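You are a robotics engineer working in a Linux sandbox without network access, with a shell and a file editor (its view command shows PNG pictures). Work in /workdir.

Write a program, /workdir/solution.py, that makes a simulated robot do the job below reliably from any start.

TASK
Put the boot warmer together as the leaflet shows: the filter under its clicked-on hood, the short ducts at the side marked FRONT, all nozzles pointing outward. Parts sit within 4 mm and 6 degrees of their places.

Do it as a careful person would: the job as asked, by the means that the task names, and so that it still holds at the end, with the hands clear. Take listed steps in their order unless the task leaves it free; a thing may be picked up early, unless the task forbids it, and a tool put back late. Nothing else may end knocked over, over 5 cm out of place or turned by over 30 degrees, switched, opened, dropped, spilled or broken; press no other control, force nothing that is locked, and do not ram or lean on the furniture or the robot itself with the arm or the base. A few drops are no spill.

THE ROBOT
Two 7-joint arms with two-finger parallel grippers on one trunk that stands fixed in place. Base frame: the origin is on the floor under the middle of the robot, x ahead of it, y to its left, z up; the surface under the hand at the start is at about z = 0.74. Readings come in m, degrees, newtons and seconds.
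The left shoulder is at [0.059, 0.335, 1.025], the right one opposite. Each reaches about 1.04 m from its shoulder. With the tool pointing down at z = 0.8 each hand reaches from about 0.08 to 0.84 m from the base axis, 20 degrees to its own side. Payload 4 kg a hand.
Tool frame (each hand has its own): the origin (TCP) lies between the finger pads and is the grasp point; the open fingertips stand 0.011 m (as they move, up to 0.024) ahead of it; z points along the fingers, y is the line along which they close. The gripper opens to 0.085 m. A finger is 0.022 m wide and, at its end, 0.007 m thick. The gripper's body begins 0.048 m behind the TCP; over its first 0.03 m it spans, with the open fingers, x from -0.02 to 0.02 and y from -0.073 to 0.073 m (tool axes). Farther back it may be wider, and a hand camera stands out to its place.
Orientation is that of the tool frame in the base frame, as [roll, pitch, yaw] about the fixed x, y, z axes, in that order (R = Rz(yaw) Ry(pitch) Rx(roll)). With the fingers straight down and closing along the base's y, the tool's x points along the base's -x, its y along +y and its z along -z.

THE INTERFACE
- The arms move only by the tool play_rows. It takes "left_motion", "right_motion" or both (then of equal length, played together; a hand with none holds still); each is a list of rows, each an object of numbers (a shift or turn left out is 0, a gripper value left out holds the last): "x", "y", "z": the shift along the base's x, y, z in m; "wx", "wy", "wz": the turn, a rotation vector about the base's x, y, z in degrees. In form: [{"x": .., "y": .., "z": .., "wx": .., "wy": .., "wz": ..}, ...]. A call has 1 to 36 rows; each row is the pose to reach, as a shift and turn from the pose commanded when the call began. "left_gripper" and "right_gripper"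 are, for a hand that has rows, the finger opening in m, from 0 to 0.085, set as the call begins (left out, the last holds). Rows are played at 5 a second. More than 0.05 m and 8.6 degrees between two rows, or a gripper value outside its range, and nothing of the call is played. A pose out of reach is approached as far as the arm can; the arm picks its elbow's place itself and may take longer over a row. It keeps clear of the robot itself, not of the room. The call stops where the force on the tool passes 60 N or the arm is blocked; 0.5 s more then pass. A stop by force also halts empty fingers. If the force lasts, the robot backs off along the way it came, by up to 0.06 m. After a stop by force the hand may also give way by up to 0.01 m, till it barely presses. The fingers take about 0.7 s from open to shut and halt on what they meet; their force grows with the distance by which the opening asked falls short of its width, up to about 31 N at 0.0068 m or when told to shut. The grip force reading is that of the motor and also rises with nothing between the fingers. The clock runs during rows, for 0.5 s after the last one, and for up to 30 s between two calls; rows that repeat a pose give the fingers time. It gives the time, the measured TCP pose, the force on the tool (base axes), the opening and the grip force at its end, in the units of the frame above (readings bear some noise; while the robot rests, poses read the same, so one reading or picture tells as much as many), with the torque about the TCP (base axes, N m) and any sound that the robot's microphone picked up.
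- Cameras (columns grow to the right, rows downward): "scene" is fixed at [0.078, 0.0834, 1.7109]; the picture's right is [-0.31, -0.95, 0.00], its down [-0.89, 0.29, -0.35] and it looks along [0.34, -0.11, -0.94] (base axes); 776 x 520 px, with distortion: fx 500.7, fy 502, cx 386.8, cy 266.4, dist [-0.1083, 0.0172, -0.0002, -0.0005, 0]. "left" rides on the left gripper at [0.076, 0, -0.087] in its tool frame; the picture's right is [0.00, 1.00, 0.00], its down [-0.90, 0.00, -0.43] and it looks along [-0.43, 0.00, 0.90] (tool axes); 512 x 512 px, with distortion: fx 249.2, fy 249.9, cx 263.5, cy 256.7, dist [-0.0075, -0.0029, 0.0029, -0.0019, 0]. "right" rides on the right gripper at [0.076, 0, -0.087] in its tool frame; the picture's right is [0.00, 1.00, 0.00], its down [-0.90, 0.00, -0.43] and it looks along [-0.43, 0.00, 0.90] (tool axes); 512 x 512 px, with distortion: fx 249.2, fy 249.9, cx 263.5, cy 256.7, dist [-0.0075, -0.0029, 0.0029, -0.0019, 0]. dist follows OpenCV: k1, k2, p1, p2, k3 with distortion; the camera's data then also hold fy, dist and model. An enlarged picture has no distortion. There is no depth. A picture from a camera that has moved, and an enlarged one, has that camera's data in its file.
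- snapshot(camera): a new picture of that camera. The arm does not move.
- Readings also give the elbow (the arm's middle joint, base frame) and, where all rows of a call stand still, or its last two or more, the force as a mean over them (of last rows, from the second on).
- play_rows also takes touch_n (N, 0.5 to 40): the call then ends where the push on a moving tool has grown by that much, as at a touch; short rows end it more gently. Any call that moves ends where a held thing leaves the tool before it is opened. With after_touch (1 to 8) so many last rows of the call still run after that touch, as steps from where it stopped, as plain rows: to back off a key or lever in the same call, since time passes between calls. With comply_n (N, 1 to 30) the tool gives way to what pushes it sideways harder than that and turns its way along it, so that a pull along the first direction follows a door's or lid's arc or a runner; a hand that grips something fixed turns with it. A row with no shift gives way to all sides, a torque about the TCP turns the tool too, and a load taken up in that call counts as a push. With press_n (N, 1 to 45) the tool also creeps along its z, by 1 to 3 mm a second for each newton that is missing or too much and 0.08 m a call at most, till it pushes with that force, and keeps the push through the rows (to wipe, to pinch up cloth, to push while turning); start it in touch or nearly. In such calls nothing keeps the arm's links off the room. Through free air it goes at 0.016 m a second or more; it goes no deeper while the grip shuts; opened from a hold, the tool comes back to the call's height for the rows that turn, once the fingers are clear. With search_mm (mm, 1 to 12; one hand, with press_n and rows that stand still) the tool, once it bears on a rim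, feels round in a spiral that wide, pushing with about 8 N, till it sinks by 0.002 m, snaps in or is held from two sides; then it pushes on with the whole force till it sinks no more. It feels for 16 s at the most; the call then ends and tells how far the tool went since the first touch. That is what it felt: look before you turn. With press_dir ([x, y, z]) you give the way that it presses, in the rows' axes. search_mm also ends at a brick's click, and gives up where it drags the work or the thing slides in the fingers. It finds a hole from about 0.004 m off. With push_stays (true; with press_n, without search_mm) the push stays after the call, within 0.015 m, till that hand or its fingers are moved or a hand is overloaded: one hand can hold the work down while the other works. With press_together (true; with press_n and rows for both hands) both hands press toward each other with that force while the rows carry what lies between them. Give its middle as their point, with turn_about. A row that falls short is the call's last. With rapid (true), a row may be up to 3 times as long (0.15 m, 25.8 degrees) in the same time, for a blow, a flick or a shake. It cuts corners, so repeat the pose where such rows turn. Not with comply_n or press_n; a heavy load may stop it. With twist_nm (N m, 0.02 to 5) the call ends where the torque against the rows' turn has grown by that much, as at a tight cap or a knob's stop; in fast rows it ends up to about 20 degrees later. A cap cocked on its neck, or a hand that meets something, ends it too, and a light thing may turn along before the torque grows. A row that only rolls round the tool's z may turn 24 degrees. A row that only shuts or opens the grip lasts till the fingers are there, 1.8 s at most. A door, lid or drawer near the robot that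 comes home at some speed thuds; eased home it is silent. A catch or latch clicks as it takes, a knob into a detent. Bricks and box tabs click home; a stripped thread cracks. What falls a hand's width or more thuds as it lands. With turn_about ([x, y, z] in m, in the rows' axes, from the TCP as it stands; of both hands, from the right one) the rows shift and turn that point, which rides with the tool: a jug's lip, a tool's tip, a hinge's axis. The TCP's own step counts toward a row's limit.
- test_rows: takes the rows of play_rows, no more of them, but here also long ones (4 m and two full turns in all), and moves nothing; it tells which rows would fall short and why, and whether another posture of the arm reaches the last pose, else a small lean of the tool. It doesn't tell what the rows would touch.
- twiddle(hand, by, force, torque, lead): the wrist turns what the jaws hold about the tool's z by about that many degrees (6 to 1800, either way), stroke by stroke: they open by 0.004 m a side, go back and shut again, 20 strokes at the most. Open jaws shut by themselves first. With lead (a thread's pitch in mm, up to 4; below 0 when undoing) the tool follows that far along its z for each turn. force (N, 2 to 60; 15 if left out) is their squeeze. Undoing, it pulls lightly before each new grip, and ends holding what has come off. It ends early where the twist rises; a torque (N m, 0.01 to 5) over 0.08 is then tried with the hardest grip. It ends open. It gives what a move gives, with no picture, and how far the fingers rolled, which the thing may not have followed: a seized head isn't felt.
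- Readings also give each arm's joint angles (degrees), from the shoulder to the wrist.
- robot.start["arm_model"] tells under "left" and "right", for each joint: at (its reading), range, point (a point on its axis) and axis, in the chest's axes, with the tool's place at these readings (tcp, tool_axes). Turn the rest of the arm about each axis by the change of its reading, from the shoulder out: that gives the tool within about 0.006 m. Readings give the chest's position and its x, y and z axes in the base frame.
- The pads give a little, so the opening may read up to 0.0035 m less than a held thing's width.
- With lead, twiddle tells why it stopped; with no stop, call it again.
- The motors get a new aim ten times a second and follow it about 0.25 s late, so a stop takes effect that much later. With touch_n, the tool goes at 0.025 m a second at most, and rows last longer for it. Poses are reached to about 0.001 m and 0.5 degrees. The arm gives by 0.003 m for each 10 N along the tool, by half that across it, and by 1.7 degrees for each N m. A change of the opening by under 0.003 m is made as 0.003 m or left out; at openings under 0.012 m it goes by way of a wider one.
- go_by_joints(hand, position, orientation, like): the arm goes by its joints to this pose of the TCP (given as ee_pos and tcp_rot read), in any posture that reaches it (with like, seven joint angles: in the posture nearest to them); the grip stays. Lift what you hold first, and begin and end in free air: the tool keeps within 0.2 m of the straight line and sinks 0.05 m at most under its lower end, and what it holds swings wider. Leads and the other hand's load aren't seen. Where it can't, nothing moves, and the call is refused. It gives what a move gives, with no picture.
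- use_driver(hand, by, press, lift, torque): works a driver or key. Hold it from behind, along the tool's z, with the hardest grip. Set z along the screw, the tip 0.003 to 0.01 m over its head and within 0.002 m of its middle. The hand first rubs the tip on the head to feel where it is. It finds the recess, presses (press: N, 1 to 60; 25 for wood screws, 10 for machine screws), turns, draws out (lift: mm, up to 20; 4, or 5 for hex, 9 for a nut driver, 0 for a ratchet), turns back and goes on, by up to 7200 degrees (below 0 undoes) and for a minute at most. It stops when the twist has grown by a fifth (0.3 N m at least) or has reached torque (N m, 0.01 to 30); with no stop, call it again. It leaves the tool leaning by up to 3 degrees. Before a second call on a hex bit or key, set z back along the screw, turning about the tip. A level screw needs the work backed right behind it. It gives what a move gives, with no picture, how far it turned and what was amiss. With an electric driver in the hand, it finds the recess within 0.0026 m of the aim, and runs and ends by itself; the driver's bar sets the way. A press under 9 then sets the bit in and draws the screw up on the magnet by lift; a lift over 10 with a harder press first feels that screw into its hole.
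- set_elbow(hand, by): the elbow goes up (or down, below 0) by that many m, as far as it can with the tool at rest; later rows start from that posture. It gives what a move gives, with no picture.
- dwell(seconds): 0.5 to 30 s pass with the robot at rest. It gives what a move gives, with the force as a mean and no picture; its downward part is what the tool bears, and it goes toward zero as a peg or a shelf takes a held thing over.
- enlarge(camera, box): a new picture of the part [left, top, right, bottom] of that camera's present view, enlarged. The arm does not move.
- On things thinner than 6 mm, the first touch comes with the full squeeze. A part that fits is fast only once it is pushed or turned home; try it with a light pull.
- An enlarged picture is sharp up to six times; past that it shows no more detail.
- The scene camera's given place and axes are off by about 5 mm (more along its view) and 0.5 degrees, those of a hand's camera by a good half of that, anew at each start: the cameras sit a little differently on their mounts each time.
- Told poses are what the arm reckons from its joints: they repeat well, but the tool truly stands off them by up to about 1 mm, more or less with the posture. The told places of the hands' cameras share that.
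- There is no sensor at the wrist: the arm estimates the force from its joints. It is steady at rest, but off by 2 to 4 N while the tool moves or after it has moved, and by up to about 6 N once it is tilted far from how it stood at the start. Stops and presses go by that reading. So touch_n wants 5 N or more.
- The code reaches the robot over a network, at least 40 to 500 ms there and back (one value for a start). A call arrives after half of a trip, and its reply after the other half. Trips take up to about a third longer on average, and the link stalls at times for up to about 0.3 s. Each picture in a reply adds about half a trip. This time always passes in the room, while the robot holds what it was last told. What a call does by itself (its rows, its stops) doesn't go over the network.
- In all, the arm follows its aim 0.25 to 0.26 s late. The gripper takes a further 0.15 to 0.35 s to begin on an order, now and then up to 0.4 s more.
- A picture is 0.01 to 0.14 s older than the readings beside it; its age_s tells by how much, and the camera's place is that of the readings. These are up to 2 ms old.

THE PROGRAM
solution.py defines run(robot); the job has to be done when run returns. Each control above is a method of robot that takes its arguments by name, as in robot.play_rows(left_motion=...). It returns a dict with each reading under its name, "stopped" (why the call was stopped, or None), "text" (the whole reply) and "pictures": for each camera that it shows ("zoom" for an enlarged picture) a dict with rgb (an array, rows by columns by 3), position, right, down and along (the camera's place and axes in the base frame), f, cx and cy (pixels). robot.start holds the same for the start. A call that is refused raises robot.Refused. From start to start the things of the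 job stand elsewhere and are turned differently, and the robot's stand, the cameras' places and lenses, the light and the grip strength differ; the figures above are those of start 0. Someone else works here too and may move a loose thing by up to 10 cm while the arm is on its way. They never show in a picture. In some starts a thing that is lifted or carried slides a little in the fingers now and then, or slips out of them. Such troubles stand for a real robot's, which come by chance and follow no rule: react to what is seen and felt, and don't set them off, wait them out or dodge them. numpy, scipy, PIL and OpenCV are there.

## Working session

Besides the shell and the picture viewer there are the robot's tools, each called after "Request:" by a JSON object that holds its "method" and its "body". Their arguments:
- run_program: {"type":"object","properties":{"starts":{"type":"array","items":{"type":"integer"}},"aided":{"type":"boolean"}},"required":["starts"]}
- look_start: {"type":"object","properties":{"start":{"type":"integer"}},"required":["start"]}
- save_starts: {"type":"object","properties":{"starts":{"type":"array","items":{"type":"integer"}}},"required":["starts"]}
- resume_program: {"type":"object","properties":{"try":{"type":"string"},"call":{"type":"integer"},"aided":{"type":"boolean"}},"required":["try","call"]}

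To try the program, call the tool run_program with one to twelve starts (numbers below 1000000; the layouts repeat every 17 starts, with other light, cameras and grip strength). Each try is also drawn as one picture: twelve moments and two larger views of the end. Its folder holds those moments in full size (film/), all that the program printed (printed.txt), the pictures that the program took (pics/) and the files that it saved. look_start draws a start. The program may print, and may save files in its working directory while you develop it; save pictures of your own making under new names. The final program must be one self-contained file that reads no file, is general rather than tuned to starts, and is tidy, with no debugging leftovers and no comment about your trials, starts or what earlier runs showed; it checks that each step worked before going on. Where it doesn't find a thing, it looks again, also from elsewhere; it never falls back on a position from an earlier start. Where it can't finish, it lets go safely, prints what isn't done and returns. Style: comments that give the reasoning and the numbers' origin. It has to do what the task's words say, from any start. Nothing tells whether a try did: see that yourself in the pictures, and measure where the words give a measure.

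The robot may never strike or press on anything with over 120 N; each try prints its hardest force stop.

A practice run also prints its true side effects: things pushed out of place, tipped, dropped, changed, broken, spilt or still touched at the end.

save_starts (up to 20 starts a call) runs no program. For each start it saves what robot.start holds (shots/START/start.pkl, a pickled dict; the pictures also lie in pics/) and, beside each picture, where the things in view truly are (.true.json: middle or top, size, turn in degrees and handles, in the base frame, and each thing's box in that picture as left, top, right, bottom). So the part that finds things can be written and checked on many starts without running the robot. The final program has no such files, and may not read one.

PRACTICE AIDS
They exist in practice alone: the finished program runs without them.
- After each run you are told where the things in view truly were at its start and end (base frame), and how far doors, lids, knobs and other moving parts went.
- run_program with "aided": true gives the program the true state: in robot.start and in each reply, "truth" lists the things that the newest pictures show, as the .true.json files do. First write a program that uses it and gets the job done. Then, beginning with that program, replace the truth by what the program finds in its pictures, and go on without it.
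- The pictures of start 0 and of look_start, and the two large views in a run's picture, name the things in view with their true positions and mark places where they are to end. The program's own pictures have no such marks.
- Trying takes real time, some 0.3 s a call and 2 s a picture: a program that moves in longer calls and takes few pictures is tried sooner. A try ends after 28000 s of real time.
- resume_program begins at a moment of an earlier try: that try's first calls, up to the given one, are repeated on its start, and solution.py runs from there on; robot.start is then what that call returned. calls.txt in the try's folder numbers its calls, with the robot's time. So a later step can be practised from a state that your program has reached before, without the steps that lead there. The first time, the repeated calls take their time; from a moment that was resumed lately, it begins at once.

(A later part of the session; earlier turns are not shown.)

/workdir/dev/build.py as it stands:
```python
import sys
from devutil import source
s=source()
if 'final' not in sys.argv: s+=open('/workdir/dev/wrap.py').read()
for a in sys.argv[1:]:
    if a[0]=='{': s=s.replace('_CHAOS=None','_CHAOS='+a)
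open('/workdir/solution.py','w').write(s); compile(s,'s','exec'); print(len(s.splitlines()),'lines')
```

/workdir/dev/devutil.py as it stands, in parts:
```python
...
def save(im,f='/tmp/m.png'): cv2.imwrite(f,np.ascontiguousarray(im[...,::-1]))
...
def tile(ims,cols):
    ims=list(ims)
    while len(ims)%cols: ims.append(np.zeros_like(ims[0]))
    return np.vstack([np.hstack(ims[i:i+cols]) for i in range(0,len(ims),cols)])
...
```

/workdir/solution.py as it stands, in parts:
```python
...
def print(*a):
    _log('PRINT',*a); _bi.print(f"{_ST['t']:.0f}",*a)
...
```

```bash
cd /workdir/dev && cat src/b_vision.py; sed -n 1,96p src/c_scene.py
```

```text
# ---------------------------------------------------------------- pictures

OTHER, TABLE, WHITE, GREY, TEAL, ORANGE, UNSEEN = range(7)
COLOUR = {"base": WHITE, "filter": TEAL, "nozzle": ORANGE, "long duct": GREY, "short duct": GREY, "hood": GREY}
# How much the things' edges are rounded, as seen in close pictures.
EDGE_RADIUS = 1.2 * MM


def hue_and_light(rgb):
    """log(red / green), log(blue / green) and the log of the brightness."""
    log = np.log(cv2.GaussianBlur(rgb.astype(np.float32), (0, 0), 1.0) + 4)
    return np.dstack([log[..., 0] - log[..., 1], log[..., 2] - log[..., 1], log.mean(2)])


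def told_pose(picture):
    left, _, right = np.linalg.svd(np.column_stack([picture[axis] for axis in ("right", "down", "along")]))
    return pose_of(picture["position"], left @ right)


class Camera:
    """What is learnt about one hand camera: the table's colour in it and the error of its mount."""

    def __init__(self, picture):
        # The green table is the least red large area in the half that the fingers leave free.
        pixels = hue_and_light(picture["rgb"][:256]).reshape(-1, 3)
        pixels = pixels[pixels[:, 2] > np.percentile(pixels[:, 2], 90) - 1.2]
        self.table = np.median(pixels[pixels[:, 0] < np.percentile(pixels[:, 0], 8) + 0.03], axis=0)
        self.error = np.zeros(6)

    @property
    def correction(self):
        return pose_of(self.error[:3], Rotation.from_rotvec(self.error[3:]).as_matrix())


class View:
    """An undistorted picture with a colour class for each pixel; the robot's hands are UNSEEN."""

    def __init__(self, picture, camera, hands):
        self.camera, self.told = camera, told_pose(picture)
        self.focal, self.middle = picture["f"], np.array([picture["cx"], picture["cy"]])
        self.rgb = picture["rgb"].astype(np.float32)
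        self.grain = np.median(abs(self.rgb - cv2.GaussianBlur(self.rgb, (0, 0), 1.5)))
        red, blue, light = (hue_and_light(self.rgb) - camera.table).transpose(2, 0, 1)
        # Taken relative to the table's, these don't depend on the light or the colour cast. The limits lie
        # midway between the materials' measured values; shade makes the table less blue, and glare more.
        self.labels = np.select([red > 0.4, (red < -0.11) & (light > -1.8),
                                 (blue > 0.16 + 0.15 * light) & ((red < 0.075) | (light < -0.9)),
                                 red < 0.062, blue > red - 0.09],
                                [ORANGE, TEAL, GREY, TABLE, WHITE], OTHER).astype(np.uint8)
        for hand in hands:
            self.labels[self.silhouette(hand, 1.5 * MM)] = UNSEEN

    @property
    def pose(self):
        return self.told @ self.camera.correction

    def project(self, points):
        local = carry(inverse(self.pose), points)
        depth = local[..., 2:]
        return self.middle + self.focal * local[..., :2] / np.maximum(depth, MM), depth[..., 0]

    def silhouette(self, body, margin):
        """The pixels that the body covers when grown by margin."""
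        mask, nearest = np.zeros(self.rgb.shape[:2], np.uint8), 20 * MM
        for solid in body.shape.solids:
            points = carry(body.pose, solid + margin * np.sign(solid - solid.mean(0)))
            depth = self.project(points)[1] - nearest
            if depth.max() > 0:
                # What reaches behind the camera is cut off just beyond its housing.
                front, back = np.nonzero((depth[:, None] > 0) & (depth <= 0))
                share = (depth[front] / (depth[front] - depth[back]))[:, None]
                points = np.vstack([points[depth > 0], points[front] + share * (points[back] - points[front])])
                cv2.fillConvexPoly(mask, cv2.convexHull(self.project(points)[0].round().astype(np.int32)), 1)
        return mask > 0

    def onto_plane(self, image, grid, height, outside=0):
        """An image of this view as it falls on the grid's cells at that height."""
        lens = np.array([[self.focal, 0, self.middle[0]], [0, self.focal, self.middle[1]], [0, 0, 1]])
        cells = np.array([[0, grid.step, grid.origin[0]], [grid.step, 0, grid.origin[1]], [0, 0, height], [0, 0, 1]])
        return cv2.warpPerspective(image, lens @ inverse(self.pose)[:3] @ cells, grid.size[::-1],
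                                   flags=cv2.WARP_INVERSE_MAP | cv2.INTER_NEAREST, borderValue=outside)

    def first_entry(self, bodies, points, grow):
        """Where the rays to the points first enter any of the bodies (1 at the points)."""
        origin, first = self.pose[:3, 3], np.full(len(points), np.inf)
        rays = unit(points - origin)
        for body in bodies:
            near = np.linalg.norm(np.cross(rays, body.centre - origin), axis=1) < body.shape.radius + 2 * grow
            if near.any():
                first[near] = np.minimum(first[near], body.entry(origin, points[near], grow))
        return first

    def tally(self, body, others):
        """Labels seen on the body and just around it, where no other body is in the way."""
        pixels, depth = self.project(body.corners)
        size = np.array(self.labels.shape[::-1])
        margin = 6 * MM * self.focal / max(depth.min(), MM)
        low, high = np.maximum(pixels.min(0) - margin, 0), np.minimum(pixels.max(0) + margin, size - 1)
        if depth.min() < 20 * MM or (high <= low).any():
            return np.zeros((2, UNSEEN))
        stride = np.sqrt(np.prod(high - low) / 1200)
        pixels = np.stack(np.meshgrid(*(np.arange(a, b, stride) for a, b in zip(low, high))), -1).reshape(-1, 2)
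        labels = self.labels[tuple(pixels.round().astype(int).T[::-1])]
        points = carry(self.pose, np.c_[(pixels - self.middle) / self.focal, np.ones(len(pixels))])
        core, skin, halo = (body.entry(self.pose[:3, 3], points, grow * MM) for grow in (-1, 1.5, 5))
        blocked = self.first_entry(others, points, MM)
        on, around = core < blocked, np.isinf(skin) & np.isfinite(halo) & np.isinf(blocked)
        area = (stride * depth.mean() / self.focal / MM) ** 2
        return np.array([np.bincount(labels[where], minlength=UNSEEN + 1)[:UNSEEN] * area for where in (on, around)])

    def match(self, body, others, span, by_colour):
        """Find the body's edges within span of where they should be.

        By colour, only the outline is sought, as the end of the body's colour class: rough,
        but hard to mislead. Else all edges are, as the steepest change in the picture.
        Returns the edge points, how their pixels answer to a shift (px/m), the misses (px, else nan) and weights.
        """
        shape, axes, origin = body.shape, body.pose[:3, :3], self.pose[:3, 3]
        points, dark = carry(body.pose, shape.points), shape.dark_side @ axes.T
        first, second = (normals @ axes.T for normals in shape.normals)
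        sight = unit(origin - points)
        facing = np.array([(sight * first).sum(1), (sight * second).sum(1)])
        outline = facing.prod(0) < 0
        crease = (facing.min(0) > 0.15) & (((first * second).sum(1) < 0.5) | dark.any(1))
        across = unit(np.cross(shape.tangents @ axes.T, sight))
        across *= np.where((across * np.where(dark.any(1)[:, None], dark, first + second)).sum(1) < 0, -1, 1)[:, None]
        # The real edges are rounded, so an outline lies a little inside the model's sharp corner.
        inset = EDGE_RADIUS * outline * ((across * (first + second)).sum(1) / (1 + (first * second).sum(1)) - 1)
        pixels, depth = self.project(points - inset[:, None] * across)
        framed = (depth > 20 * MM) & ((pixels > 3) & (pixels < np.array(self.labels.shape[::-1]) - 4)).all(1)
        keep = np.flatnonzero(framed & (outline if by_colour else outline | crease))
        if by_colour:
            keep = keep[np.isinf(body.entry(origin, points[keep] + 0.6 * MM * across[keep]))]
        else:
            keep = keep[body.entry(origin, points[keep], -0.2 * MM) > 1]
        keep = keep[self.first_entry(others, points[keep], 0.5 * MM) > 1 - MM / depth[keep]]
        if not len(keep):
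            return np.zeros((0, 3)), np.zeros((0, 3)), np.zeros(0), np.zeros(0)
        points, pixels, depth, across = points[keep], pixels[keep], depth[keep], across[keep]
        # "across" is normal to the plane through the camera and the edge, so also to the edge's image.
        planar = across @ self.pose[:3, :2]
        normals = unit(planar)
        response = across * (self.focal / depth / np.linalg.norm(planar, axis=1))[:, None]
        reach = max(span * self.focal / np.median(depth), 2)
        step = max(reach / 12, 0.5)
        offsets = np.arange(-np.ceil(reach / step) - 4, np.ceil(reach / step) + 5) * step
        line = (pixels[:, None] + offsets[:, None] * normals[:, None]).astype(np.float32)
        labels = cv2.remap(self.labels, line, None, cv2.INTER_NEAREST, borderValue=UNSEEN)
        if by_colour:
            evidence = (labels == COLOUR[body.kind]).astype(float)
            strength = -ndimage.gaussian_filter1d(evidence, 2, axis=1, order=1) / 0.15
        else:
            sideways = (1.5 * normals[:, None, ::-1] * [1, -1]).astype(np.float32)
            rgb = sum(cv2.remap(self.rgb, line + k * sideways, None, cv2.INTER_LINEAR) for k in (-1, 0, 1)) / 3
            slope = ndimage.gaussian_filter1d(rgb, 1.5, axis=1, order=1)
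            strength = np.where(dark[keep].any(1)[:, None], -slope.sum(2) / 1.7, np.linalg.norm(slope, axis=2))
            # An edge counts from a slope of 1 % of the brightness a sample, if that is more than the grain gives.
            strength /= np.maximum(0.01 * (rgb.mean((1, 2))[:, None] + 30), 1.3 * self.grain)
        strength[ndimage.maximum_filter1d(labels == UNSEEN, 7, axis=1)] = np.nan
        best = 4 + np.argmax(np.nan_to_num(strength * np.exp(-0.5 * (offsets / reach) ** 2))[:, 4:-4], axis=1)
        before, peak, after = (strength[np.arange(len(best)), best + k] for k in (-1, 0, 1))
        found = (peak > 1) & (peak >= before) & (peak > after)
        misses = offsets[best] + 0.5 * step * (before - after) / np.where(found, before - 2 * peak + after, 1)
        judged = ~np.isnan(strength[:, len(offsets) // 2])
        # A rounded edge between two faces of one colour shows only as a band of shading or a highlight.
        trust = np.where(outline | dark.any(1), 1, 0.2)[keep]
        return points[judged], response[judged], np.where(found, misses, np.nan)[judged], trust[judged]


def edges_in_place(body, views, others):
    """The share of the body's edges that the pictures show within 0.6 mm, or most of a pixel, of their places."""
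    _, response, misses, trust = map(np.concatenate, zip(*(view.match(body, others, MM, False) for view in views)))
    return (abs(misses) < np.maximum(0.8, 0.6 * MM * np.linalg.norm(response, axis=1))) @ trust / (trust.sum() + 5)


def agreement(body, views, others):
    """How well the pictures bear a body out (up to 1), and the area of it that they show (mm2).

    Half is for its colour filling the outline and ending there, half for its edges being in place.
    """
    on, around = sum(view.tally(body, others) for view in views)
    colour = COLOUR[body.kind]
    # Dark panels, slits and holes belong to any part, as long as its own colour shows too.
    own = on[colour] + (min(on[GREY], 2 * on[colour]) if colour != GREY else 0)
    # A narrow strip of surroundings says little, so 500 mm2 of neutral ground are counted in.
    filling = own / (on.sum() + 1) - around[colour] / (around.sum() + 500)
    return (filling + edges_in_place(body, views, others)) / 2, on.sum()


# Search spans in mm: first for the outline by colour, then for all edges.
ROUGH = [(9, True), (6, True), (3, True), (2, True)]
FINE = [(1.8, False), (1.2, False), (0.8, False), (0.8, False)]
# How far a fit may go from its first guess: x, y, z (mm) and turns about them (degrees).
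STANDING = (20, 20, 0.05, 0.05, 0.05, 20)
FREE = (20, 20, 20, 20, 20, 20)
# The data sheet gives the hand cameras' places as off by about 3 mm (more along the view) and 0.3 degrees.
MOUNT_SLACK = (2.5, 2.5, 5, 0.3, 0.3, 0.3)
IN_SI = np.repeat([MM, np.pi / 180], 3)


def fit(body, views, others, slack, rounds=ROUGH + FINE, axes=np.eye(3), cameras=(), fixed=()):
    """Move the body till its edges lie on those in the views; the cameras given are corrected with it.

    fixed are pairs of a view and a body of known pose, already lined up with it, that bear on the cameras alone.
    Returns the moved body and the median distance (mm) from its edges to those found.
    """
    spread = np.concatenate([slack * IN_SI] + [MOUNT_SLACK * IN_SI] * len(cameras))
    state = np.concatenate([np.zeros(6)] + [camera.error for camera in cameras])
    start, centre, residue = body.pose, body.centre, np.inf
    for span, by_colour in rounds:
        matches = []
        for view, target in [(view, body) for view in views] + list(fixed):
            reach = span if target is body else min(span, 1.5)
            points, response, miss, trust = view.match(target, others, reach * MM, by_colour)
            row = np.zeros((len(miss), len(state)))
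            row[:, :6] = np.c_[response @ axes, np.cross(points - body.centre, response) @ axes] * (target is body)
            if view.camera in cameras:
                first, eye = 6 + 6 * cameras.index(view.camera), view.pose
                row[:, first:first + 6] = -np.c_[response @ eye[:3, :3],
                                                 np.cross(points - eye[:3, 3], response) @ eye[:3, :3]]
            scale = np.linalg.norm(response, axis=1) * MM
            matches.append([column[~np.isnan(miss)] for column in (row, miss, scale, trust)])
        rows, misses, scales, trust = map(np.concatenate, zip(*matches))
        if len(misses) < 12:
            return body, np.inf
        # Neighbouring samples share their errors, so each counts as good to 1.5 px only.
        change, weights = np.zeros(len(state)), trust / 1.5 ** 2
        for _ in range(5):
            change = np.linalg.solve(rows.T * weights @ rows + np.diag(spread ** -2),
                                     rows.T * weights @ misses - state / spread ** 2)
            left = misses - rows @ change
            weights = trust / 1.5 ** 2 / (1 + (left / np.maximum(0.4 * span * scales, 4 if by_colour else 1)) ** 2) ** 2
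        state, residue = state + change, np.median(abs(left) / scales)
        spin = Rotation.from_rotvec(axes @ state[3:6]).as_matrix()
        body = body.at(pose_of(centre + axes @ state[:3] - spin @ centre, spin) @ start)
        for camera, error in zip(cameras, state[6:].reshape(-1, 6)):
            camera.error = error
    return body, residue


def line_up_camera(view, pads):
    """Shift a camera to where its own finger pads' edges lie best on those in its picture.

    The pads have many parallel edges a few millimetres apart, which trap a fit, so every shift is tried.
    """
    points, response = view.match(pads, [], MM, False)[:2]
    axes = view.pose[:3, :3]
    slopes = np.stack(np.gradient(cv2.GaussianBlur(np.log(view.rgb + 30), (0, 0), 1.5), axis=(1, 0)), -1)
    shifts = np.mgrid[-8:8.1:0.5, -8:8.1:0.5, -4:5].reshape(3, -1).T * MM
    pixels = view.project(points - (shifts @ axes.T)[:, None])[0].round().astype(int).clip(0, len(slopes) - 1)
    steepness = np.einsum("spck,pk->spc", slopes[pixels[..., 1], pixels[..., 0]], unit(response @ axes[:, :2]))
    # The root keeps one strong edge from outweighing many faint ones.
    scores = np.sqrt(np.linalg.norm(steepness, axis=-1)).mean(1)
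    view.camera.error = view.camera.error + [*shifts[scores.argmax()], 0, 0, 0]
# ---------------------------------------------------------------- finding the things

# The leaflet's order: (kind, place on the base in mm, turn). The filter's slot is 34 mm deep,
# a spigot sinks by its length, and a nozzle at the back is turned round to point outward.
PLACES = ([("filter", (0, 0, BASE_TOP - 34), 0), ("hood", (0, 0, BASE_TOP), 0)]
          + [("long duct" if y > 0 else "short duct", (x, y, BASE_TOP - SPIGOT), 0) for x, y in SOCKETS]
          + [("nozzle", (x, y, BASE_TOP - 2 * SPIGOT + (121 if y > 0 else 66)), 180 if y > 0 else 0)
             for x, y in SOCKETS])
# For each place, the earlier one that it goes onto.
GOES_ON = {1: 0, 6: 2, 7: 3, 8: 4, 9: 5}
# Turns that leave a part looking and working the same.
HALF_TURN = pose_of(rotation=turn(Z, 180))
FILTER_OVER = pose_of(50 * MM * Z, turn(X, 180))
ALIKE = {kind: [np.eye(4), HALF_TURN] for kind in SHAPES}
ALIKE.update(nozzle=[np.eye(4)], filter=[np.eye(4), HALF_TURN, FILTER_OVER, HALF_TURN @ FILTER_OVER])
# The faces that a part can rest on, as the direction in its frame that then points down.
RESTS = {kind: [-Z, X, Y, Z] for kind in SHAPES}
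RESTS.update(filter=[-Z, X, Y], nozzle=[-Z, X, -X, Y, (0, -0.93, -0.36), (0, 0.83, 0.55), (0, 0.31, 0.95)])


def seat(base, place):
    kind, position, yaw = PLACES[place]
    return Body(kind, base.pose @ pose_of(np.array(position) * MM, turn(Z, yaw)))


def resting(kind, down, yaw, middle, level):
    """The part lying with that direction down on a level, its middle over (x, y)."""
    axes = turn(Z, yaw) @ Rotation.align_vectors([-Z], [unit(np.array(down, float))])[0].as_matrix()
    body = Body(kind, pose_of(rotation=axes))
    return body.at(pose_of([*(middle - body.centre[:2]), level - body.corners[:, 2].min()], axes))


def lean_of(body):
    """Degrees by which a part is off upright."""
    return min(np.degrees(np.arccos(np.clip((body.pose @ same)[2, 2], -1, 1))) for same in ALIKE[body.kind])


def offset(body, goal):
    """Distance of the middles and angle between a part and its goal, whichever way round it is."""
    angle = min(apart(body.pose @ same, goal.pose)[1] for same in ALIKE[body.kind])
    return np.linalg.norm(body.centre - goal.centre), angle


class Grid:
    """Square cells over all of the table that the arms can reach; rows run along x."""

    def __init__(self, step):
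        self.step, self.origin = step, np.array([0.12, -0.66])
        self.size = (int(0.92 / step), int(1.32 / step))
        self.points = np.stack(np.indices(self.size), -1) * step + self.origin

    def cell(self, points):
        cells = np.rint((points[..., :2] - self.origin) / self.step).astype(int)
        return tuple(np.moveaxis(np.clip(cells, 0, np.array(self.size) - 1), -1, 0))

    def covered(self, points):
        """The cells within the points' convex outline, seen from above."""
        outline = cv2.convexHull(np.column_stack(self.cell(points)[::-1]).astype(np.int32))
        return cv2.fillConvexPoly(np.zeros(self.size, np.uint8), outline, 1) > 0

    def spread(self, heights, radius):
        """For each cell, the greatest height within radius."""
        size = 2 * round(radius / self.step) + 1
        return cv2.dilate(heights, cv2.getStructuringElement(cv2.MORPH_ELLIPSE, (size, size)))

    def headroom(self, bodies, heights):
        """How far the bodies stand over a map of heights."""
        points = np.vstack([carry(body.pose, body.shape.points) for body in bodies])
        return (points[:, 2] - heights[self.cell(points)]).min()


GRID = Grid(4 * MM)
LAYER, LAYERS = 6 * MM, 40


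def find_base(views):
    """The base, or None: a white plate 56 mm up with dark holes at the right places."""
    level, shape = TABLE_Z + BASE_TOP * MM, SHAPES["base"]
    labels = np.array([view.onto_plane(view.labels, GRID, level, UNSEEN) for view in views])
    seen = np.maximum((labels != UNSEEN).sum(0), 1)
    white, table, dark = ((np.isin(labels, which).sum(0) / seen).astype(np.float32)
                          for which in (WHITE, TABLE, (GREY, ORANGE, TEAL)))
    cells = np.stack(np.mgrid[-36:37, -36:37, :1], -1)[:, :, 0] * GRID.step
    guesses = []
    for yaw in range(0, 180, 4):
        x, y = abs(cells @ turn(Z, yaw) / MM)[..., :2].transpose(2, 0, 1)
        holes = (abs(x - SOCKET_X) < 11) & (abs(y - SOCKET_Y) < 17) | (x < 6) & (y < 28)
        top, rim = (x < 98) & (y < 76) & ~holes, (x < 116) & (y < 94) & ((x > 102) | (y > 80))
        holes, top, rim = (mask / mask.sum() for mask in (holes, top, rim))
        score = (cv2.filter2D(white, -1, top - holes / 2 - rim / 2) + cv2.filter2D(dark, -1, holes / 2)
                 - cv2.filter2D(table, -1, top + holes))
        cell = np.unravel_index(score.argmax(), score.shape)
        guesses.append((score[cell], yaw, GRID.points[cell]))
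    score, yaw, middle = max(guesses, key=lambda guess: guess[0])
    # A blank sheet such as the leaflet scores under 0.4, the base with every part on it over 0.5.
    if score < 0.45:
```

```bash
cd /workdir/dev && python3 build.py final && cat > /tmp/lint.py <<'EOF'
import ast,collections,re
s=open('/workdir/solution.py').read(); t=ast.parse(s)
use=collections.Counter(n.id for n in ast.walk(t) if isinstance(n,ast.Name) and isinstance(n.ctx,ast.Load))+collections.Counter(n.attr for n in ast.walk(t) if isinstance(n,ast.Attribute) and isinstance(n.ctx,ast.Load))
for n in ast.walk(t):
    if isinstance(n,(ast.FunctionDef,ast.ClassDef)) and not use[n.name] and not n.name.startswith('__'): print('unused def',n.name)
    if isinstance(n,ast.Name) and isinstance(n.ctx,ast.Store) and not use[n.id] and n.id!='_': print('unused name',n.id,n.lineno)
    if isinstance(n,ast.Attribute) and isinstance(n.ctx,ast.Store) and not use[n.attr]: print('unused attr',n.attr,n.lineno)
    if isinstance(n,ast.alias) and not use[n.asname or n.name]: print('unused import',n.name)
    if isinstance(n,ast.FunctionDef):
        loads={m.id for m in ast.walk(n) if isinstance(m,ast.Name) and isinstance(m.ctx,ast.Load)}
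        for a in n.args.args:
            if a.arg not in loads and a.arg!='self': print('unused arg',n.name,a.arg)
        for m in ast.walk(n):
            if isinstance(m,ast.Name) and isinstance(m.ctx,ast.Store) and m.id not in loads and m.id!='_': print('unused local',n.name,m.id)
print([i+1 for i,l in enumerate(s.splitlines()) if len(l)>120])
print([l for l in s.splitlines() if re.search(r'truth|trial|debug|open\(|pickle|start \d|earlier run|TODO',l)])
EOF
python3 /tmp/lint.py; md5sum ../solution.py
```

```text
1840 lines
unused def run
[]
["# The wrist's bend stops at 117 degrees, and posture() can be a few under the truth."]
067fad1eb9810b02b6cb17474ecb3f53  ../solution.py
```

```bash
cd /workdir/dev && sed -i "s/and posture() can be a few under the truth\./and posture() can put it a few too low./" src/d_arm.py && python3 build.py final && python3 /tmp/lint.py; md5sum ../solution.py; tail -5 ../solution.py
```

```text
1840 lines
unused def run
[]
[]
600c228abcb01b9a4b66edd8a4f5c76d  ../solution.py
        print("Not done: " + ", ".join(undone) if undone else "The boot warmer is put together.")


def run(robot):
    Job(robot).assemble()
```

Request:
{"method": "run_program", "body": {"starts": [3400,3401,3402,3403,3404,3405,3406,3407,3408]}}

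```text
start 3400: the program ran to its end; ended at 819 s after 388 calls; force stops 0; side effects: none; picture: runs/026_start3400/film.png
truly, at the start (base frame, m): boot warmer base middle [0.524, 0.057, 0.768], turned -173.0 degrees; long air duct middle [0.55, 0.181, 0.8], turned -88.0 degrees; orange nozzle middle [0.441, 0.187, 0.784], turned -84.0 degrees; long air duct middle [0.518, -0.12, 0.8], turned -124.0 degrees; orange nozzle middle [0.456, -0.111, 0.784], turned -176.0 degrees; short air duct middle [0.56, 0.283, 0.773], turned -102.0 degrees; orange nozzle middle [0.34, 0.197, 0.784], turned -67.0 degrees; short air duct middle [0.61, -0.128, 0.773], turned -94.0 degrees; orange nozzle middle [0.403, -0.194, 0.784], turned -104.0 degrees; charcoal filter middle [0.354, 0.127, 0.765], turned -59.0 degrees; filter hood middle [0.365, -0.034, 0.75], turned -158.0 degrees; silver stud middle [0.359, -0.335, 0.762], turned -90.0 degrees; red heel stud middle [0.359, -0.38, 0.765], turned -90.0 degrees; boot warmer leaflet middle [0.788, 0.0, 0.873], turned -82.0 degrees; short stud block middle [0.359, -0.38, 0.749], turned -90.0 degrees; yellow toe cleat middle [0.359, -0.425, 0.762], turned -90.0 degrees
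truly, at the end (base frame, m): boot warmer base middle [0.524, 0.057, 0.768], turned -173.0 degrees; long air duct middle [0.466, 0.008, 0.84], turned -173.0 degrees; orange nozzle middle [0.454, 0.103, 0.874], turned -173.0 degrees; long air duct middle [0.593, 0.023, 0.84], turned -174.0 degrees; orange nozzle middle [0.581, 0.118, 0.874], turned -173.0 degrees; short air duct middle [0.456, 0.091, 0.813], turned -173.0 degrees; orange nozzle middle [0.594, 0.011, 0.929], turned 6.0 degrees; short air duct middle [0.583, 0.106, 0.813], turned 7.0 degrees; orange nozzle middle [0.467, -0.004, 0.929], turned 7.0 degrees; charcoal filter middle [0.525, 0.057, 0.787], turned 6.0 degrees; filter hood middle [0.524, 0.057, 0.807], turned -173.0 degrees; silver stud middle [0.359, -0.542, 0.762], turned -90.0 degrees; long stud block middle [0.359, -0.61, 0.749], turned -90.0 degrees; yellow toe cleat middle [0.359, -0.425, 0.762], turned -90.0 degrees; red heel stud middle [0.359, -0.38, 0.765], turned -90.0 degrees; black riser middle [0.429, -0.82, 0.761], turned -86.0 degrees
The boot warmer is put together.

start 3401: the program ran to its end; ended at 749 s after 391 calls; force stops 0; side effects: none; picture: runs/026_start3401/film.png
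truly, at the start (base frame, m): boot warmer base middle [0.467, 0.01, 0.768], turned -88.0 degrees; long air duct middle [0.516, 0.168, 0.8], turned -109.0 degrees; orange nozzle middle [0.407, 0.157, 0.784], turned -111.0 degrees; long air duct middle [0.581, -0.148, 0.8], turned 96.0 degrees; orange nozzle middle [0.485, -0.161, 0.784], turned -72.0 degrees; short air duct middle [0.403, 0.233, 0.773], turned -87.0 degrees; orange nozzle middle [0.305, 0.202, 0.784], turned -58.0 degrees; short air duct middle [0.537, -0.283, 0.773], turned -73.0 degrees; orange nozzle middle [0.382, -0.262, 0.784], turned -114.0 degrees; charcoal filter middle [0.285, 0.09, 0.765], turned 158.0 degrees; filter hood middle [0.279, -0.038, 0.75], turned -42.0 degrees; silver stud middle [0.309, -0.385, 0.762], turned -90.0 degrees; red heel stud middle [0.309, -0.43, 0.765], turned -90.0 degrees; boot warmer leaflet middle [0.746, -0.08, 0.873], turned -87.0 degrees; short stud block middle [0.309, -0.43, 0.749], turned -90.0 degrees; yellow toe cleat middle [0.309, -0.475, 0.762], turned -90.0 degrees
truly, at the end (base frame, m): boot warmer base middle [0.467, 0.01, 0.768], turned -88.0 degrees; long air duct middle [0.507, 0.075, 0.84], turned -88.0 degrees; orange nozzle middle [0.411, 0.072, 0.874], turned -89.0 degrees; long air duct middle [0.511, -0.053, 0.84], turned 91.0 degrees; orange nozzle middle [0.519, 0.076, 0.929], turned 92.0 degrees; short air duct middle [0.423, 0.073, 0.813], turned -89.0 degrees; orange nozzle middle [0.415, -0.056, 0.874], turned -89.0 degrees; short air duct middle [0.426, -0.055, 0.813], turned -88.0 degrees; orange nozzle middle [0.522, -0.052, 0.929], turned 91.0 degrees; charcoal filter middle [0.466, 0.01, 0.787], turned -88.0 degrees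; filter hood middle [0.467, 0.01, 0.807], turned 92.0 degrees; silver stud middle [0.309, -0.592, 0.762], turned -90.0 degrees; long stud block middle [0.309, -0.66, 0.749], turned -90.0 degrees; yellow toe cleat middle [0.309, -0.475, 0.762], turned -90.0 degrees; red heel stud middle [0.309, -0.43, 0.765], turned -90.0 degrees; short stud block middle [0.309, -0.43, 0.749], turned -90.0 degrees
The boot warmer is put together.

start 3402: the program ran to its end; ended at 731 s after 399 calls; force stops 0; side effects: none; picture: runs/026_start3402/film.png
truly, at the start (base frame, m): boot warmer base middle [0.528, 0.06, 0.768], turned -99.0 degrees; long air duct middle [0.617, 0.21, 0.8], turned -116.0 degrees; orange nozzle middle [0.532, 0.23, 0.784], turned -99.0 degrees; long air duct middle [0.628, -0.1, 0.8], turned -110.0 degrees; orange nozzle middle [0.475, -0.092, 0.784], turned -86.0 degrees; short air duct middle [0.599, 0.31, 0.773], turned -116.0 degrees; orange nozzle middle [0.443, 0.238, 0.784], turned -78.0 degrees; short air duct middle [0.535, -0.157, 0.773], turned -53.0 degrees; orange nozzle middle [0.441, -0.228, 0.784], turned 110.0 degrees; charcoal filter middle [0.392, 0.115, 0.765], turned 131.0 degrees; filter hood middle [0.379, 0.005, 0.75], turned 18.0 degrees; silver stud middle [0.359, -0.335, 0.762], turned -90.0 degrees; boot warmer leaflet middle [0.787, 0.105, 0.873], turned -95.0 degrees; red heel stud middle [0.359, -0.38, 0.765], turned -90.0 degrees; short stud block middle [0.359, -0.38, 0.749], turned -90.0 degrees; yellow toe cleat middle [0.359, -0.425, 0.762], turned -90.0 degrees
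truly, at the end (base frame, m): boot warmer base middle [0.528, 0.06, 0.768], turned -99.0 degrees; long air duct middle [0.58, 0.117, 0.84], turned -99.0 degrees; orange nozzle middle [0.591, 0.114, 0.929], turned 81.0 degrees; long air duct middle [0.56, -0.009, 0.84], turned -99.0 degrees; orange nozzle middle [0.572, -0.011, 0.929], turned 81.0 degrees; short air duct middle [0.478, 0.003, 0.813], turned -99.0 degrees; orange nozzle middle [0.466, 0.005, 0.874], turned -99.0 degrees; short air duct middle [0.496, 0.129, 0.813], turned 82.0 degrees; orange nozzle middle [0.484, 0.131, 0.874], turned -98.0 degrees; charcoal filter middle [0.529, 0.06, 0.787], turned -99.0 degrees; filter hood middle [0.528, 0.06, 0.807], turned -99.0 degrees; silver stud middle [0.359, -0.543, 0.762], turned -90.0 degrees; long stud block middle [0.359, -0.61, 0.749], turned -90.0 degrees; yellow toe cleat middle [0.359, -0.425, 0.762], turned -90.0 degrees; red heel stud middle [0.359, -0.38, 0.765], turned -90.0 degrees; black riser middle [0.429, -0.82, 0.761], turned -86.0 degrees
The boot warmer is put together.

start 3403: the program ran to its end; ended at 749 s after 405 calls; force stops 0; side effects: none; picture: runs/026_start3403/film.png
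truly, at the start (base frame, m): boot warmer base middle [0.555, 0.026, 0.768], turned -96.0 degrees; long air duct middle [0.569, 0.202, 0.8], turned -112.0 degrees; orange nozzle middle [0.361, 0.198, 0.784], turned 119.0 degrees; long air duct middle [0.534, -0.133, 0.8], turned -115.0 degrees; orange nozzle middle [0.412, -0.133, 0.784], turned -91.0 degrees; short air duct middle [0.676, 0.286, 0.773], turned -10.0 degrees; orange nozzle middle [0.482, 0.286, 0.784], turned -88.0 degrees; short air duct middle [0.656, -0.138, 0.773], turned -83.0 degrees; orange nozzle middle [0.449, -0.232, 0.784], turned -69.0 degrees; charcoal filter middle [0.418, 0.121, 0.765], turned 43.0 degrees; filter hood middle [0.33, 0.015, 0.75], turned -76.0 degrees; silver stud middle [0.359, -0.335, 0.762], turned -90.0 degrees; red heel stud middle [0.359, -0.38, 0.765], turned -90.0 degrees; short stud block middle [0.359, -0.38, 0.749], turned -90.0 degrees; yellow toe cleat middle [0.359, -0.425, 0.762], turned -90.0 degrees
truly, at the end (base frame, m): boot warmer base middle [0.555, 0.026, 0.768], turned -96.0 degrees; long air duct middle [0.603, 0.085, 0.84], turned -96.0 degrees; orange nozzle middle [0.508, 0.095, 0.874], turned -96.0 degrees; long air duct middle [0.59, -0.042, 0.84], turned 84.0 degrees; orange nozzle middle [0.494, -0.033, 0.874], turned -96.0 degrees; short air duct middle [0.52, 0.094, 0.813], turned 84.0 degrees; orange nozzle middle [0.615, 0.084, 0.929], turned 84.0 degrees; short air duct middle [0.506, -0.034, 0.813], turned -96.0 degrees; orange nozzle middle [0.602, -0.044, 0.929], turned 84.0 degrees; charcoal filter middle [0.555, 0.026, 0.787], turned 84.0 degrees; filter hood middle [0.555, 0.026, 0.807], turned -96.0 degrees; silver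 stud middle [0.359, -0.542, 0.762], turned -90.0 degrees; long stud block middle [0.359, -0.61, 0.749], turned -90.0 degrees; yellow toe cleat middle [0.359, -0.425, 0.762], turned -90.0 degrees; red heel stud middle [0.359, -0.38, 0.765], turned -90.0 degrees; black riser middle [0.429, -0.82, 0.761], turned -86.0 degrees
The boot warmer is put together.

start 3404: the program ran to its end; ended at 889 s after 384 calls; force stops 0; side effects: none; picture: runs/026_start3404/film.png
truly, at the start (base frame, m): boot warmer base middle [0.548, -0.091, 0.768], turned 95.0 degrees; long air duct middle [0.575, 0.07, 0.8], turned -53.0 degrees; orange nozzle middle [0.45, 0.089, 0.784], turned 92.0 degrees; long air duct middle [0.603, -0.253, 0.8], turned -124.0 degrees; orange nozzle middle [0.422, -0.284, 0.784], turned 84.0 degrees; short air duct middle [0.541, 0.141, 0.773], turned -66.0 degrees; orange nozzle middle [0.332, 0.08, 0.784], turned -60.0 degrees; short air duct middle [0.589, -0.357, 0.773], turned 140.0 degrees; orange nozzle middle [0.318, -0.286, 0.784], turned -64.0 degrees; charcoal filter middle [0.353, 0.001, 0.765], turned -77.0 degrees; filter hood middle [0.385, -0.108, 0.75], turned -124.0 degrees; boot warmer leaflet middle [0.769, -0.118, 0.873], turned -85.0 degrees; silver stud middle [0.359, -0.485, 0.762], turned -90.0 degrees; red heel stud middle [0.359, -0.53, 0.765], turned -90.0 degrees; short stud block middle [0.359, -0.53, 0.749], turned -90.0 degrees; yellow toe cleat middle [0.359, -0.575, 0.762], turned -90.0 degrees
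truly, at the end (base frame, m): boot warmer base middle [0.548, -0.091, 0.768], turned 95.0 degrees; long air duct middle [0.513, -0.159, 0.84], turned -85.0 degrees; orange nozzle middle [0.501, -0.16, 0.929], turned -84.0 degrees; long air duct middle [0.501, -0.031, 0.84], turned -85.0 degrees; orange nozzle middle [0.597, -0.022, 0.874], turned 95.0 degrees; short air duct middle [0.596, -0.151, 0.813], turned -85.0 degrees; orange nozzle middle [0.489, -0.033, 0.929], turned -85.0 degrees; short air duct middle [0.585, -0.023, 0.813], turned 95.0 degrees; orange nozzle middle [0.608, -0.15, 0.874], turned 95.0 degrees; charcoal filter middle [0.549, -0.091, 0.787], turned -85.0 degrees; filter hood middle [0.548, -0.091, 0.807], turned -85.0 degrees; yellow toe cleat middle [0.359, -0.575, 0.762], turned -90.0 degrees; red heel stud middle [0.359, -0.53, 0.765], turned -90.0 degrees; silver stud middle [0.359, -0.692, 0.762], turned -90.0 degrees; silver stud middle [0.359, -0.485, 0.762], turned -90.0 degrees; short stud block middle [0.359, -0.53, 0.749], turned -90.0 degrees
The boot warmer is put together.

start 3405: the program ran to its end; ended at 2604 s after 913 calls; force stops 0; side effects: none; picture: runs/026_start3405/film.png
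truly, at the start (base frame, m): boot warmer base middle [0.64, 0.091, 0.768], turned -44.0 degrees; long air duct middle [0.595, 0.26, 0.8], turned -25.0 degrees; orange nozzle middle [0.404, 0.039, 0.784], turned -55.0 degrees; long air duct middle [0.806, -0.019, 0.8], turned -89.0 degrees; orange nozzle middle [0.648, -0.146, 0.784], turned -34.0 degrees; short air duct middle [0.421, 0.189, 0.773], turned -66.0 degrees; orange nozzle middle [0.344, 0.138, 0.784], turned -15.0 degrees; short air duct middle [0.87, -0.094, 0.773], turned 141.0 degrees; orange nozzle middle [0.743, -0.194, 0.784], turned -36.0 degrees; charcoal filter middle [0.496, -0.062, 0.765], turned 98.0 degrees; filter hood middle [0.55, -0.137, 0.75], turned -4.0 degrees; boot warmer leaflet middle [0.871, 0.156, 0.873], turned -45.0 degrees
truly, at the end (base frame, m): boot warmer base middle [0.64, 0.091, 0.768], turned -44.0 degrees; long air duct middle [0.716, 0.077, 0.84], turned -44.0 degrees; orange nozzle middle [0.632, 0.174, 0.929], turned 136.0 degrees; long air duct middle [0.624, 0.166, 0.84], turned -44.0 degrees; orange nozzle middle [0.649, 0.008, 0.874], turned -44.0 degrees; short air duct middle [0.658, 0.016, 0.813], turned -44.0 degrees; orange nozzle middle [0.724, 0.085, 0.929], turned 136.0 degrees; short air duct middle [0.566, 0.105, 0.813], turned 136.0 degrees; orange nozzle middle [0.558, 0.097, 0.874], turned -44.0 degrees; charcoal filter middle [0.64, 0.09, 0.787], turned -44.0 degrees; filter hood middle [0.64, 0.091, 0.807], turned -44.0 degrees
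Looking again: the base did not stay in place.
Looking again: the base did not stay in place.
Looking again: the base did not stay in place.
Looking again: the base did not stay in place.
Looking again: the base did not stay in place.
Looking again: the base did not stay in place.
Looking again: the base did not stay in place.
Looking again: the base did not stay in place.
Looking again: the base and its FRONT label are not to be seen.
Looking again: something seems to have been moved.
Looking again: no nozzle is to be seen.
The boot warmer is put together.

start 3406: the program ran to its end; ended at 831 s after 431 calls; force stops 0; side effects: none; picture: runs/026_start3406/film.png
truly, at the start (base frame, m): boot warmer base middle [0.519, -0.109, 0.768], turned -86.0 degrees; long air duct middle [0.478, 0.042, 0.8], turned -130.0 degrees; orange nozzle middle [0.38, -0.008, 0.784], turned -113.0 degrees; long air duct middle [0.541, -0.261, 0.8], turned -71.0 degrees; orange nozzle middle [0.421, -0.27, 0.784], turned -77.0 degrees; short air duct middle [0.445, 0.145, 0.773], turned -21.0 degrees; orange nozzle middle [0.348, 0.13, 0.784], turned -113.0 degrees; short air duct middle [0.553, -0.385, 0.773], turned -159.0 degrees; orange nozzle middle [0.323, -0.305, 0.784], turned -122.0 degrees; charcoal filter middle [0.276, 0.047, 0.765], turned -95.0 degrees; filter hood middle [0.258, -0.117, 0.75], turned -71.0 degrees; silver stud middle [0.309, -0.485, 0.762], turned -90.0 degrees; red heel stud middle [0.309, -0.53, 0.765], turned -90.0 degrees; short stud block middle [0.309, -0.53, 0.749], turned -90.0 degrees; yellow toe cleat middle [0.309, -0.575, 0.762], turned -90.0 degrees; silver stud middle [0.309, -0.693, 0.762], turned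 -90.0 degrees
truly, at the end (base frame, m): boot warmer base middle [0.519, -0.109, 0.768], turned -86.0 degrees; long air duct middle [0.557, -0.042, 0.84], turned -86.0 degrees; orange nozzle middle [0.578, -0.169, 0.929], turned 94.0 degrees; long air duct middle [0.566, -0.17, 0.84], turned -86.0 degrees; orange nozzle middle [0.569, -0.042, 0.929], turned 94.0 degrees; short air duct middle [0.473, -0.048, 0.813], turned 94.0 degrees; orange nozzle middle [0.471, -0.177, 0.874], turned -86.0 degrees; short air duct middle [0.482, -0.176, 0.813], turned -86.0 degrees; orange nozzle middle [0.461, -0.049, 0.874], turned -86.0 degrees; charcoal filter middle [0.519, -0.109, 0.787], turned 94.0 degrees; filter hood middle [0.519, -0.109, 0.807], turned -86.0 degrees; yellow toe cleat middle [0.309, -0.575, 0.762], turned -90.0 degrees; red heel stud middle [0.309, -0.53, 0.765], turned -90.0 degrees; silver stud middle [0.309, -0.693, 0.762], turned -90.0 degrees; silver stud middle [0.309, -0.485, 0.762], turned -90.0 degrees; short stud block middle [0.309, -0.53, 0.749], turned -90.0 degrees
Looking again: the hood is not as it was thought to be.
The boot warmer is put together.

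start 3407: the program ran to its end; ended at 824 s after 390 calls; force stops 0; side effects: none; picture: runs/026_start3407/film.png
truly, at the start (base frame, m): boot warmer base middle [0.563, 0.115, 0.768], turned -100.0 degrees; long air duct middle [0.604, 0.272, 0.8], turned 96.0 degrees; orange nozzle middle [0.427, 0.275, 0.784], turned -79.0 degrees; long air duct middle [0.625, -0.055, 0.8], turned -102.0 degrees; orange nozzle middle [0.422, -0.032, 0.784], turned -86.0 degrees; short air duct middle [0.593, 0.337, 0.773], turned -90.0 degrees; orange nozzle middle [0.415, 0.36, 0.784], turned -100.0 degrees; short air duct middle [0.53, -0.136, 0.773], turned -82.0 degrees; orange nozzle middle [0.431, -0.136, 0.784], turned -103.0 degrees; charcoal filter middle [0.371, 0.086, 0.765], turned 103.0 degrees; filter hood middle [0.527, -0.036, 0.75], turned -79.0 degrees; silver stud middle [0.409, -0.285, 0.762], turned -90.0 degrees; red heel stud middle [0.409, -0.33, 0.765], turned -90.0 degrees; short stud block middle [0.409, -0.33, 0.749], turned -90.0 degrees; yellow toe cleat middle [0.409, -0.375, 0.762], turned -90.0 degrees; boot warmer leaflet middle [0.823, 0.122, 0.873], turned -102.0 degrees
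truly, at the end (base frame, m): boot warmer base middle [0.563, 0.115, 0.768], turned -100.0 degrees; long air duct middle [0.593, 0.044, 0.84], turned 80.0 degrees; orange nozzle middle [0.522, 0.187, 0.874], turned -100.0 degrees; long air duct middle [0.615, 0.171, 0.84], turned -100.0 degrees; orange nozzle middle [0.605, 0.042, 0.929], turned 79.0 degrees; short air duct middle [0.511, 0.059, 0.813], turned -100.0 degrees; orange nozzle middle [0.499, 0.061, 0.874], turned -100.0 degrees; short air duct middle [0.533, 0.185, 0.813], turned -100.0 degrees; orange nozzle middle [0.627, 0.169, 0.929], turned 80.0 degrees; charcoal filter middle [0.564, 0.115, 0.787], turned -100.0 degrees; filter hood middle [0.563, 0.115, 0.807], turned 80.0 degrees; silver stud middle [0.409, -0.493, 0.762], turned -90.0 degrees; long stud block middle [0.409, -0.56, 0.749], turned -90.0 degrees; black riser middle [0.479, -0.77, 0.761], turned -86.0 degrees; yellow toe cleat middle [0.409, -0.375, 0.762], turned -90.0 degrees; red heel stud middle [0.409, -0.33, 0.765], turned -90.0 degrees
The boot warmer is put together.

start 3408: the program ran to its end; ended at 758 s after 408 calls; force stops 0; side effects: none; picture: runs/026_start3408/film.png
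truly, at the start (base frame, m): boot warmer base middle [0.527, -0.114, 0.768], turned -96.0 degrees; long air duct middle [0.522, 0.04, 0.8], turned -175.0 degrees; orange nozzle middle [0.364, 0.068, 0.784], turned -72.0 degrees; long air duct middle [0.569, -0.265, 0.8], turned 125.0 degrees; orange nozzle middle [0.446, -0.282, 0.784], turned -90.0 degrees; short air duct middle [0.558, 0.161, 0.773], turned -77.0 degrees; orange nozzle middle [0.343, 0.14, 0.784], turned -118.0 degrees; short air duct middle [0.594, -0.359, 0.773], turned -86.0 degrees; orange nozzle middle [0.483, -0.409, 0.784], turned -69.0 degrees; charcoal filter middle [0.329, -0.08, 0.765], turned -67.0 degrees; filter hood middle [0.363, -0.286, 0.75], turned 41.0 degrees; silver stud middle [0.359, -0.485, 0.762], turned -90.0 degrees; red heel stud middle [0.359, -0.53, 0.765], turned -90.0 degrees; yellow toe cleat middle [0.359, -0.575, 0.762], turned -90.0 degrees; short stud block middle [0.359, -0.53, 0.749], turned -90.0 degrees; silver stud middle [0.359, -0.693, 0.762], turned -90.0 degrees
truly, at the end (base frame, m): boot warmer base middle [0.527, -0.114, 0.768], turned -96.0 degrees; long air duct middle [0.576, -0.055, 0.84], turned 84.0 degrees; orange nozzle middle [0.481, -0.044, 0.874], turned -97.0 degrees; long air duct middle [0.562, -0.182, 0.84], turned 84.0 degrees; orange nozzle middle [0.588, -0.056, 0.929], turned 84.0 degrees; short air duct middle [0.492, -0.045, 0.813], turned -96.0 degrees; orange nozzle middle [0.466, -0.172, 0.874], turned -96.0 degrees; short air duct middle [0.478, -0.173, 0.813], turned -96.0 degrees; orange nozzle middle [0.574, -0.183, 0.929], turned 84.0 degrees; charcoal filter middle [0.528, -0.114, 0.787], turned -96.0 degrees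; filter hood middle [0.527, -0.114, 0.807], turned 84.0 degrees; yellow toe cleat middle [0.359, -0.575, 0.762], turned -90.0 degrees; red heel stud middle [0.359, -0.53, 0.765], turned -90.0 degrees; silver stud middle [0.359, -0.693, 0.762], turned -90.0 degrees; silver stud middle [0.359, -0.485, 0.762], turned -90.0 degrees; short stud block middle [0.359, -0.53, 0.749], turned -90.0 degrees
The boot warmer is put together.
```

```bash
cd /workdir/runs/026_start3405 && ls | head; ls pics | head -30 | tr '\n' ' '; ls pics | wc -l; cat pics/003_zoom.json | head -c 900; cd /workdir/dev; cat > /tmp/a.py <<'EOF'
from devutil import *
F=sorted(glob.glob('/workdir/runs/026_start3405/pics/*_zoom.png'),key=lambda f:int(os.path.basename(f).split('_')[0]))
ims=[cv2.resize(cv2.imread(f)[...,::-1],(384,384),interpolation=cv2.INTER_AREA) for f in F[2:18]]
save(tile(ims,4))
EOF
PYTHONPATH=.:$PYTHONPATH python3 /tmp/a.py
```

```text
calls.txt
film
film.png
pics
printed.txt
solution.py
000_left.json 000_left.png 000_right.json 000_right.png 000_scene.json 000_scene.png 001_zoom.json 001_zoom.png 002_zoom.json 002_zoom.png 003_zoom.json 003_zoom.png 004_zoom.json 004_zoom.png 007_zoom.json 007_zoom.png 009_zoom.json 009_zoom.png 020_zoom.json 020_zoom.png 021_zoom.json 021_zoom.png 026_zoom.json 026_zoom.png 027_zoom.json 027_zoom.png 031_zoom.json 031_zoom.png 032_zoom.json 032_zoom.png 624
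{"position": [0.4243, 0.2107, 1.0991], "right": [0.0008, 1.0, 0.0004], "down": [0.9026, -0.001, 0.4305], "along": [0.4305, -0.0, -0.9026], "f": 239.5, "cx": 261.4, "cy": 260.1, "age_s": 0.035}
```

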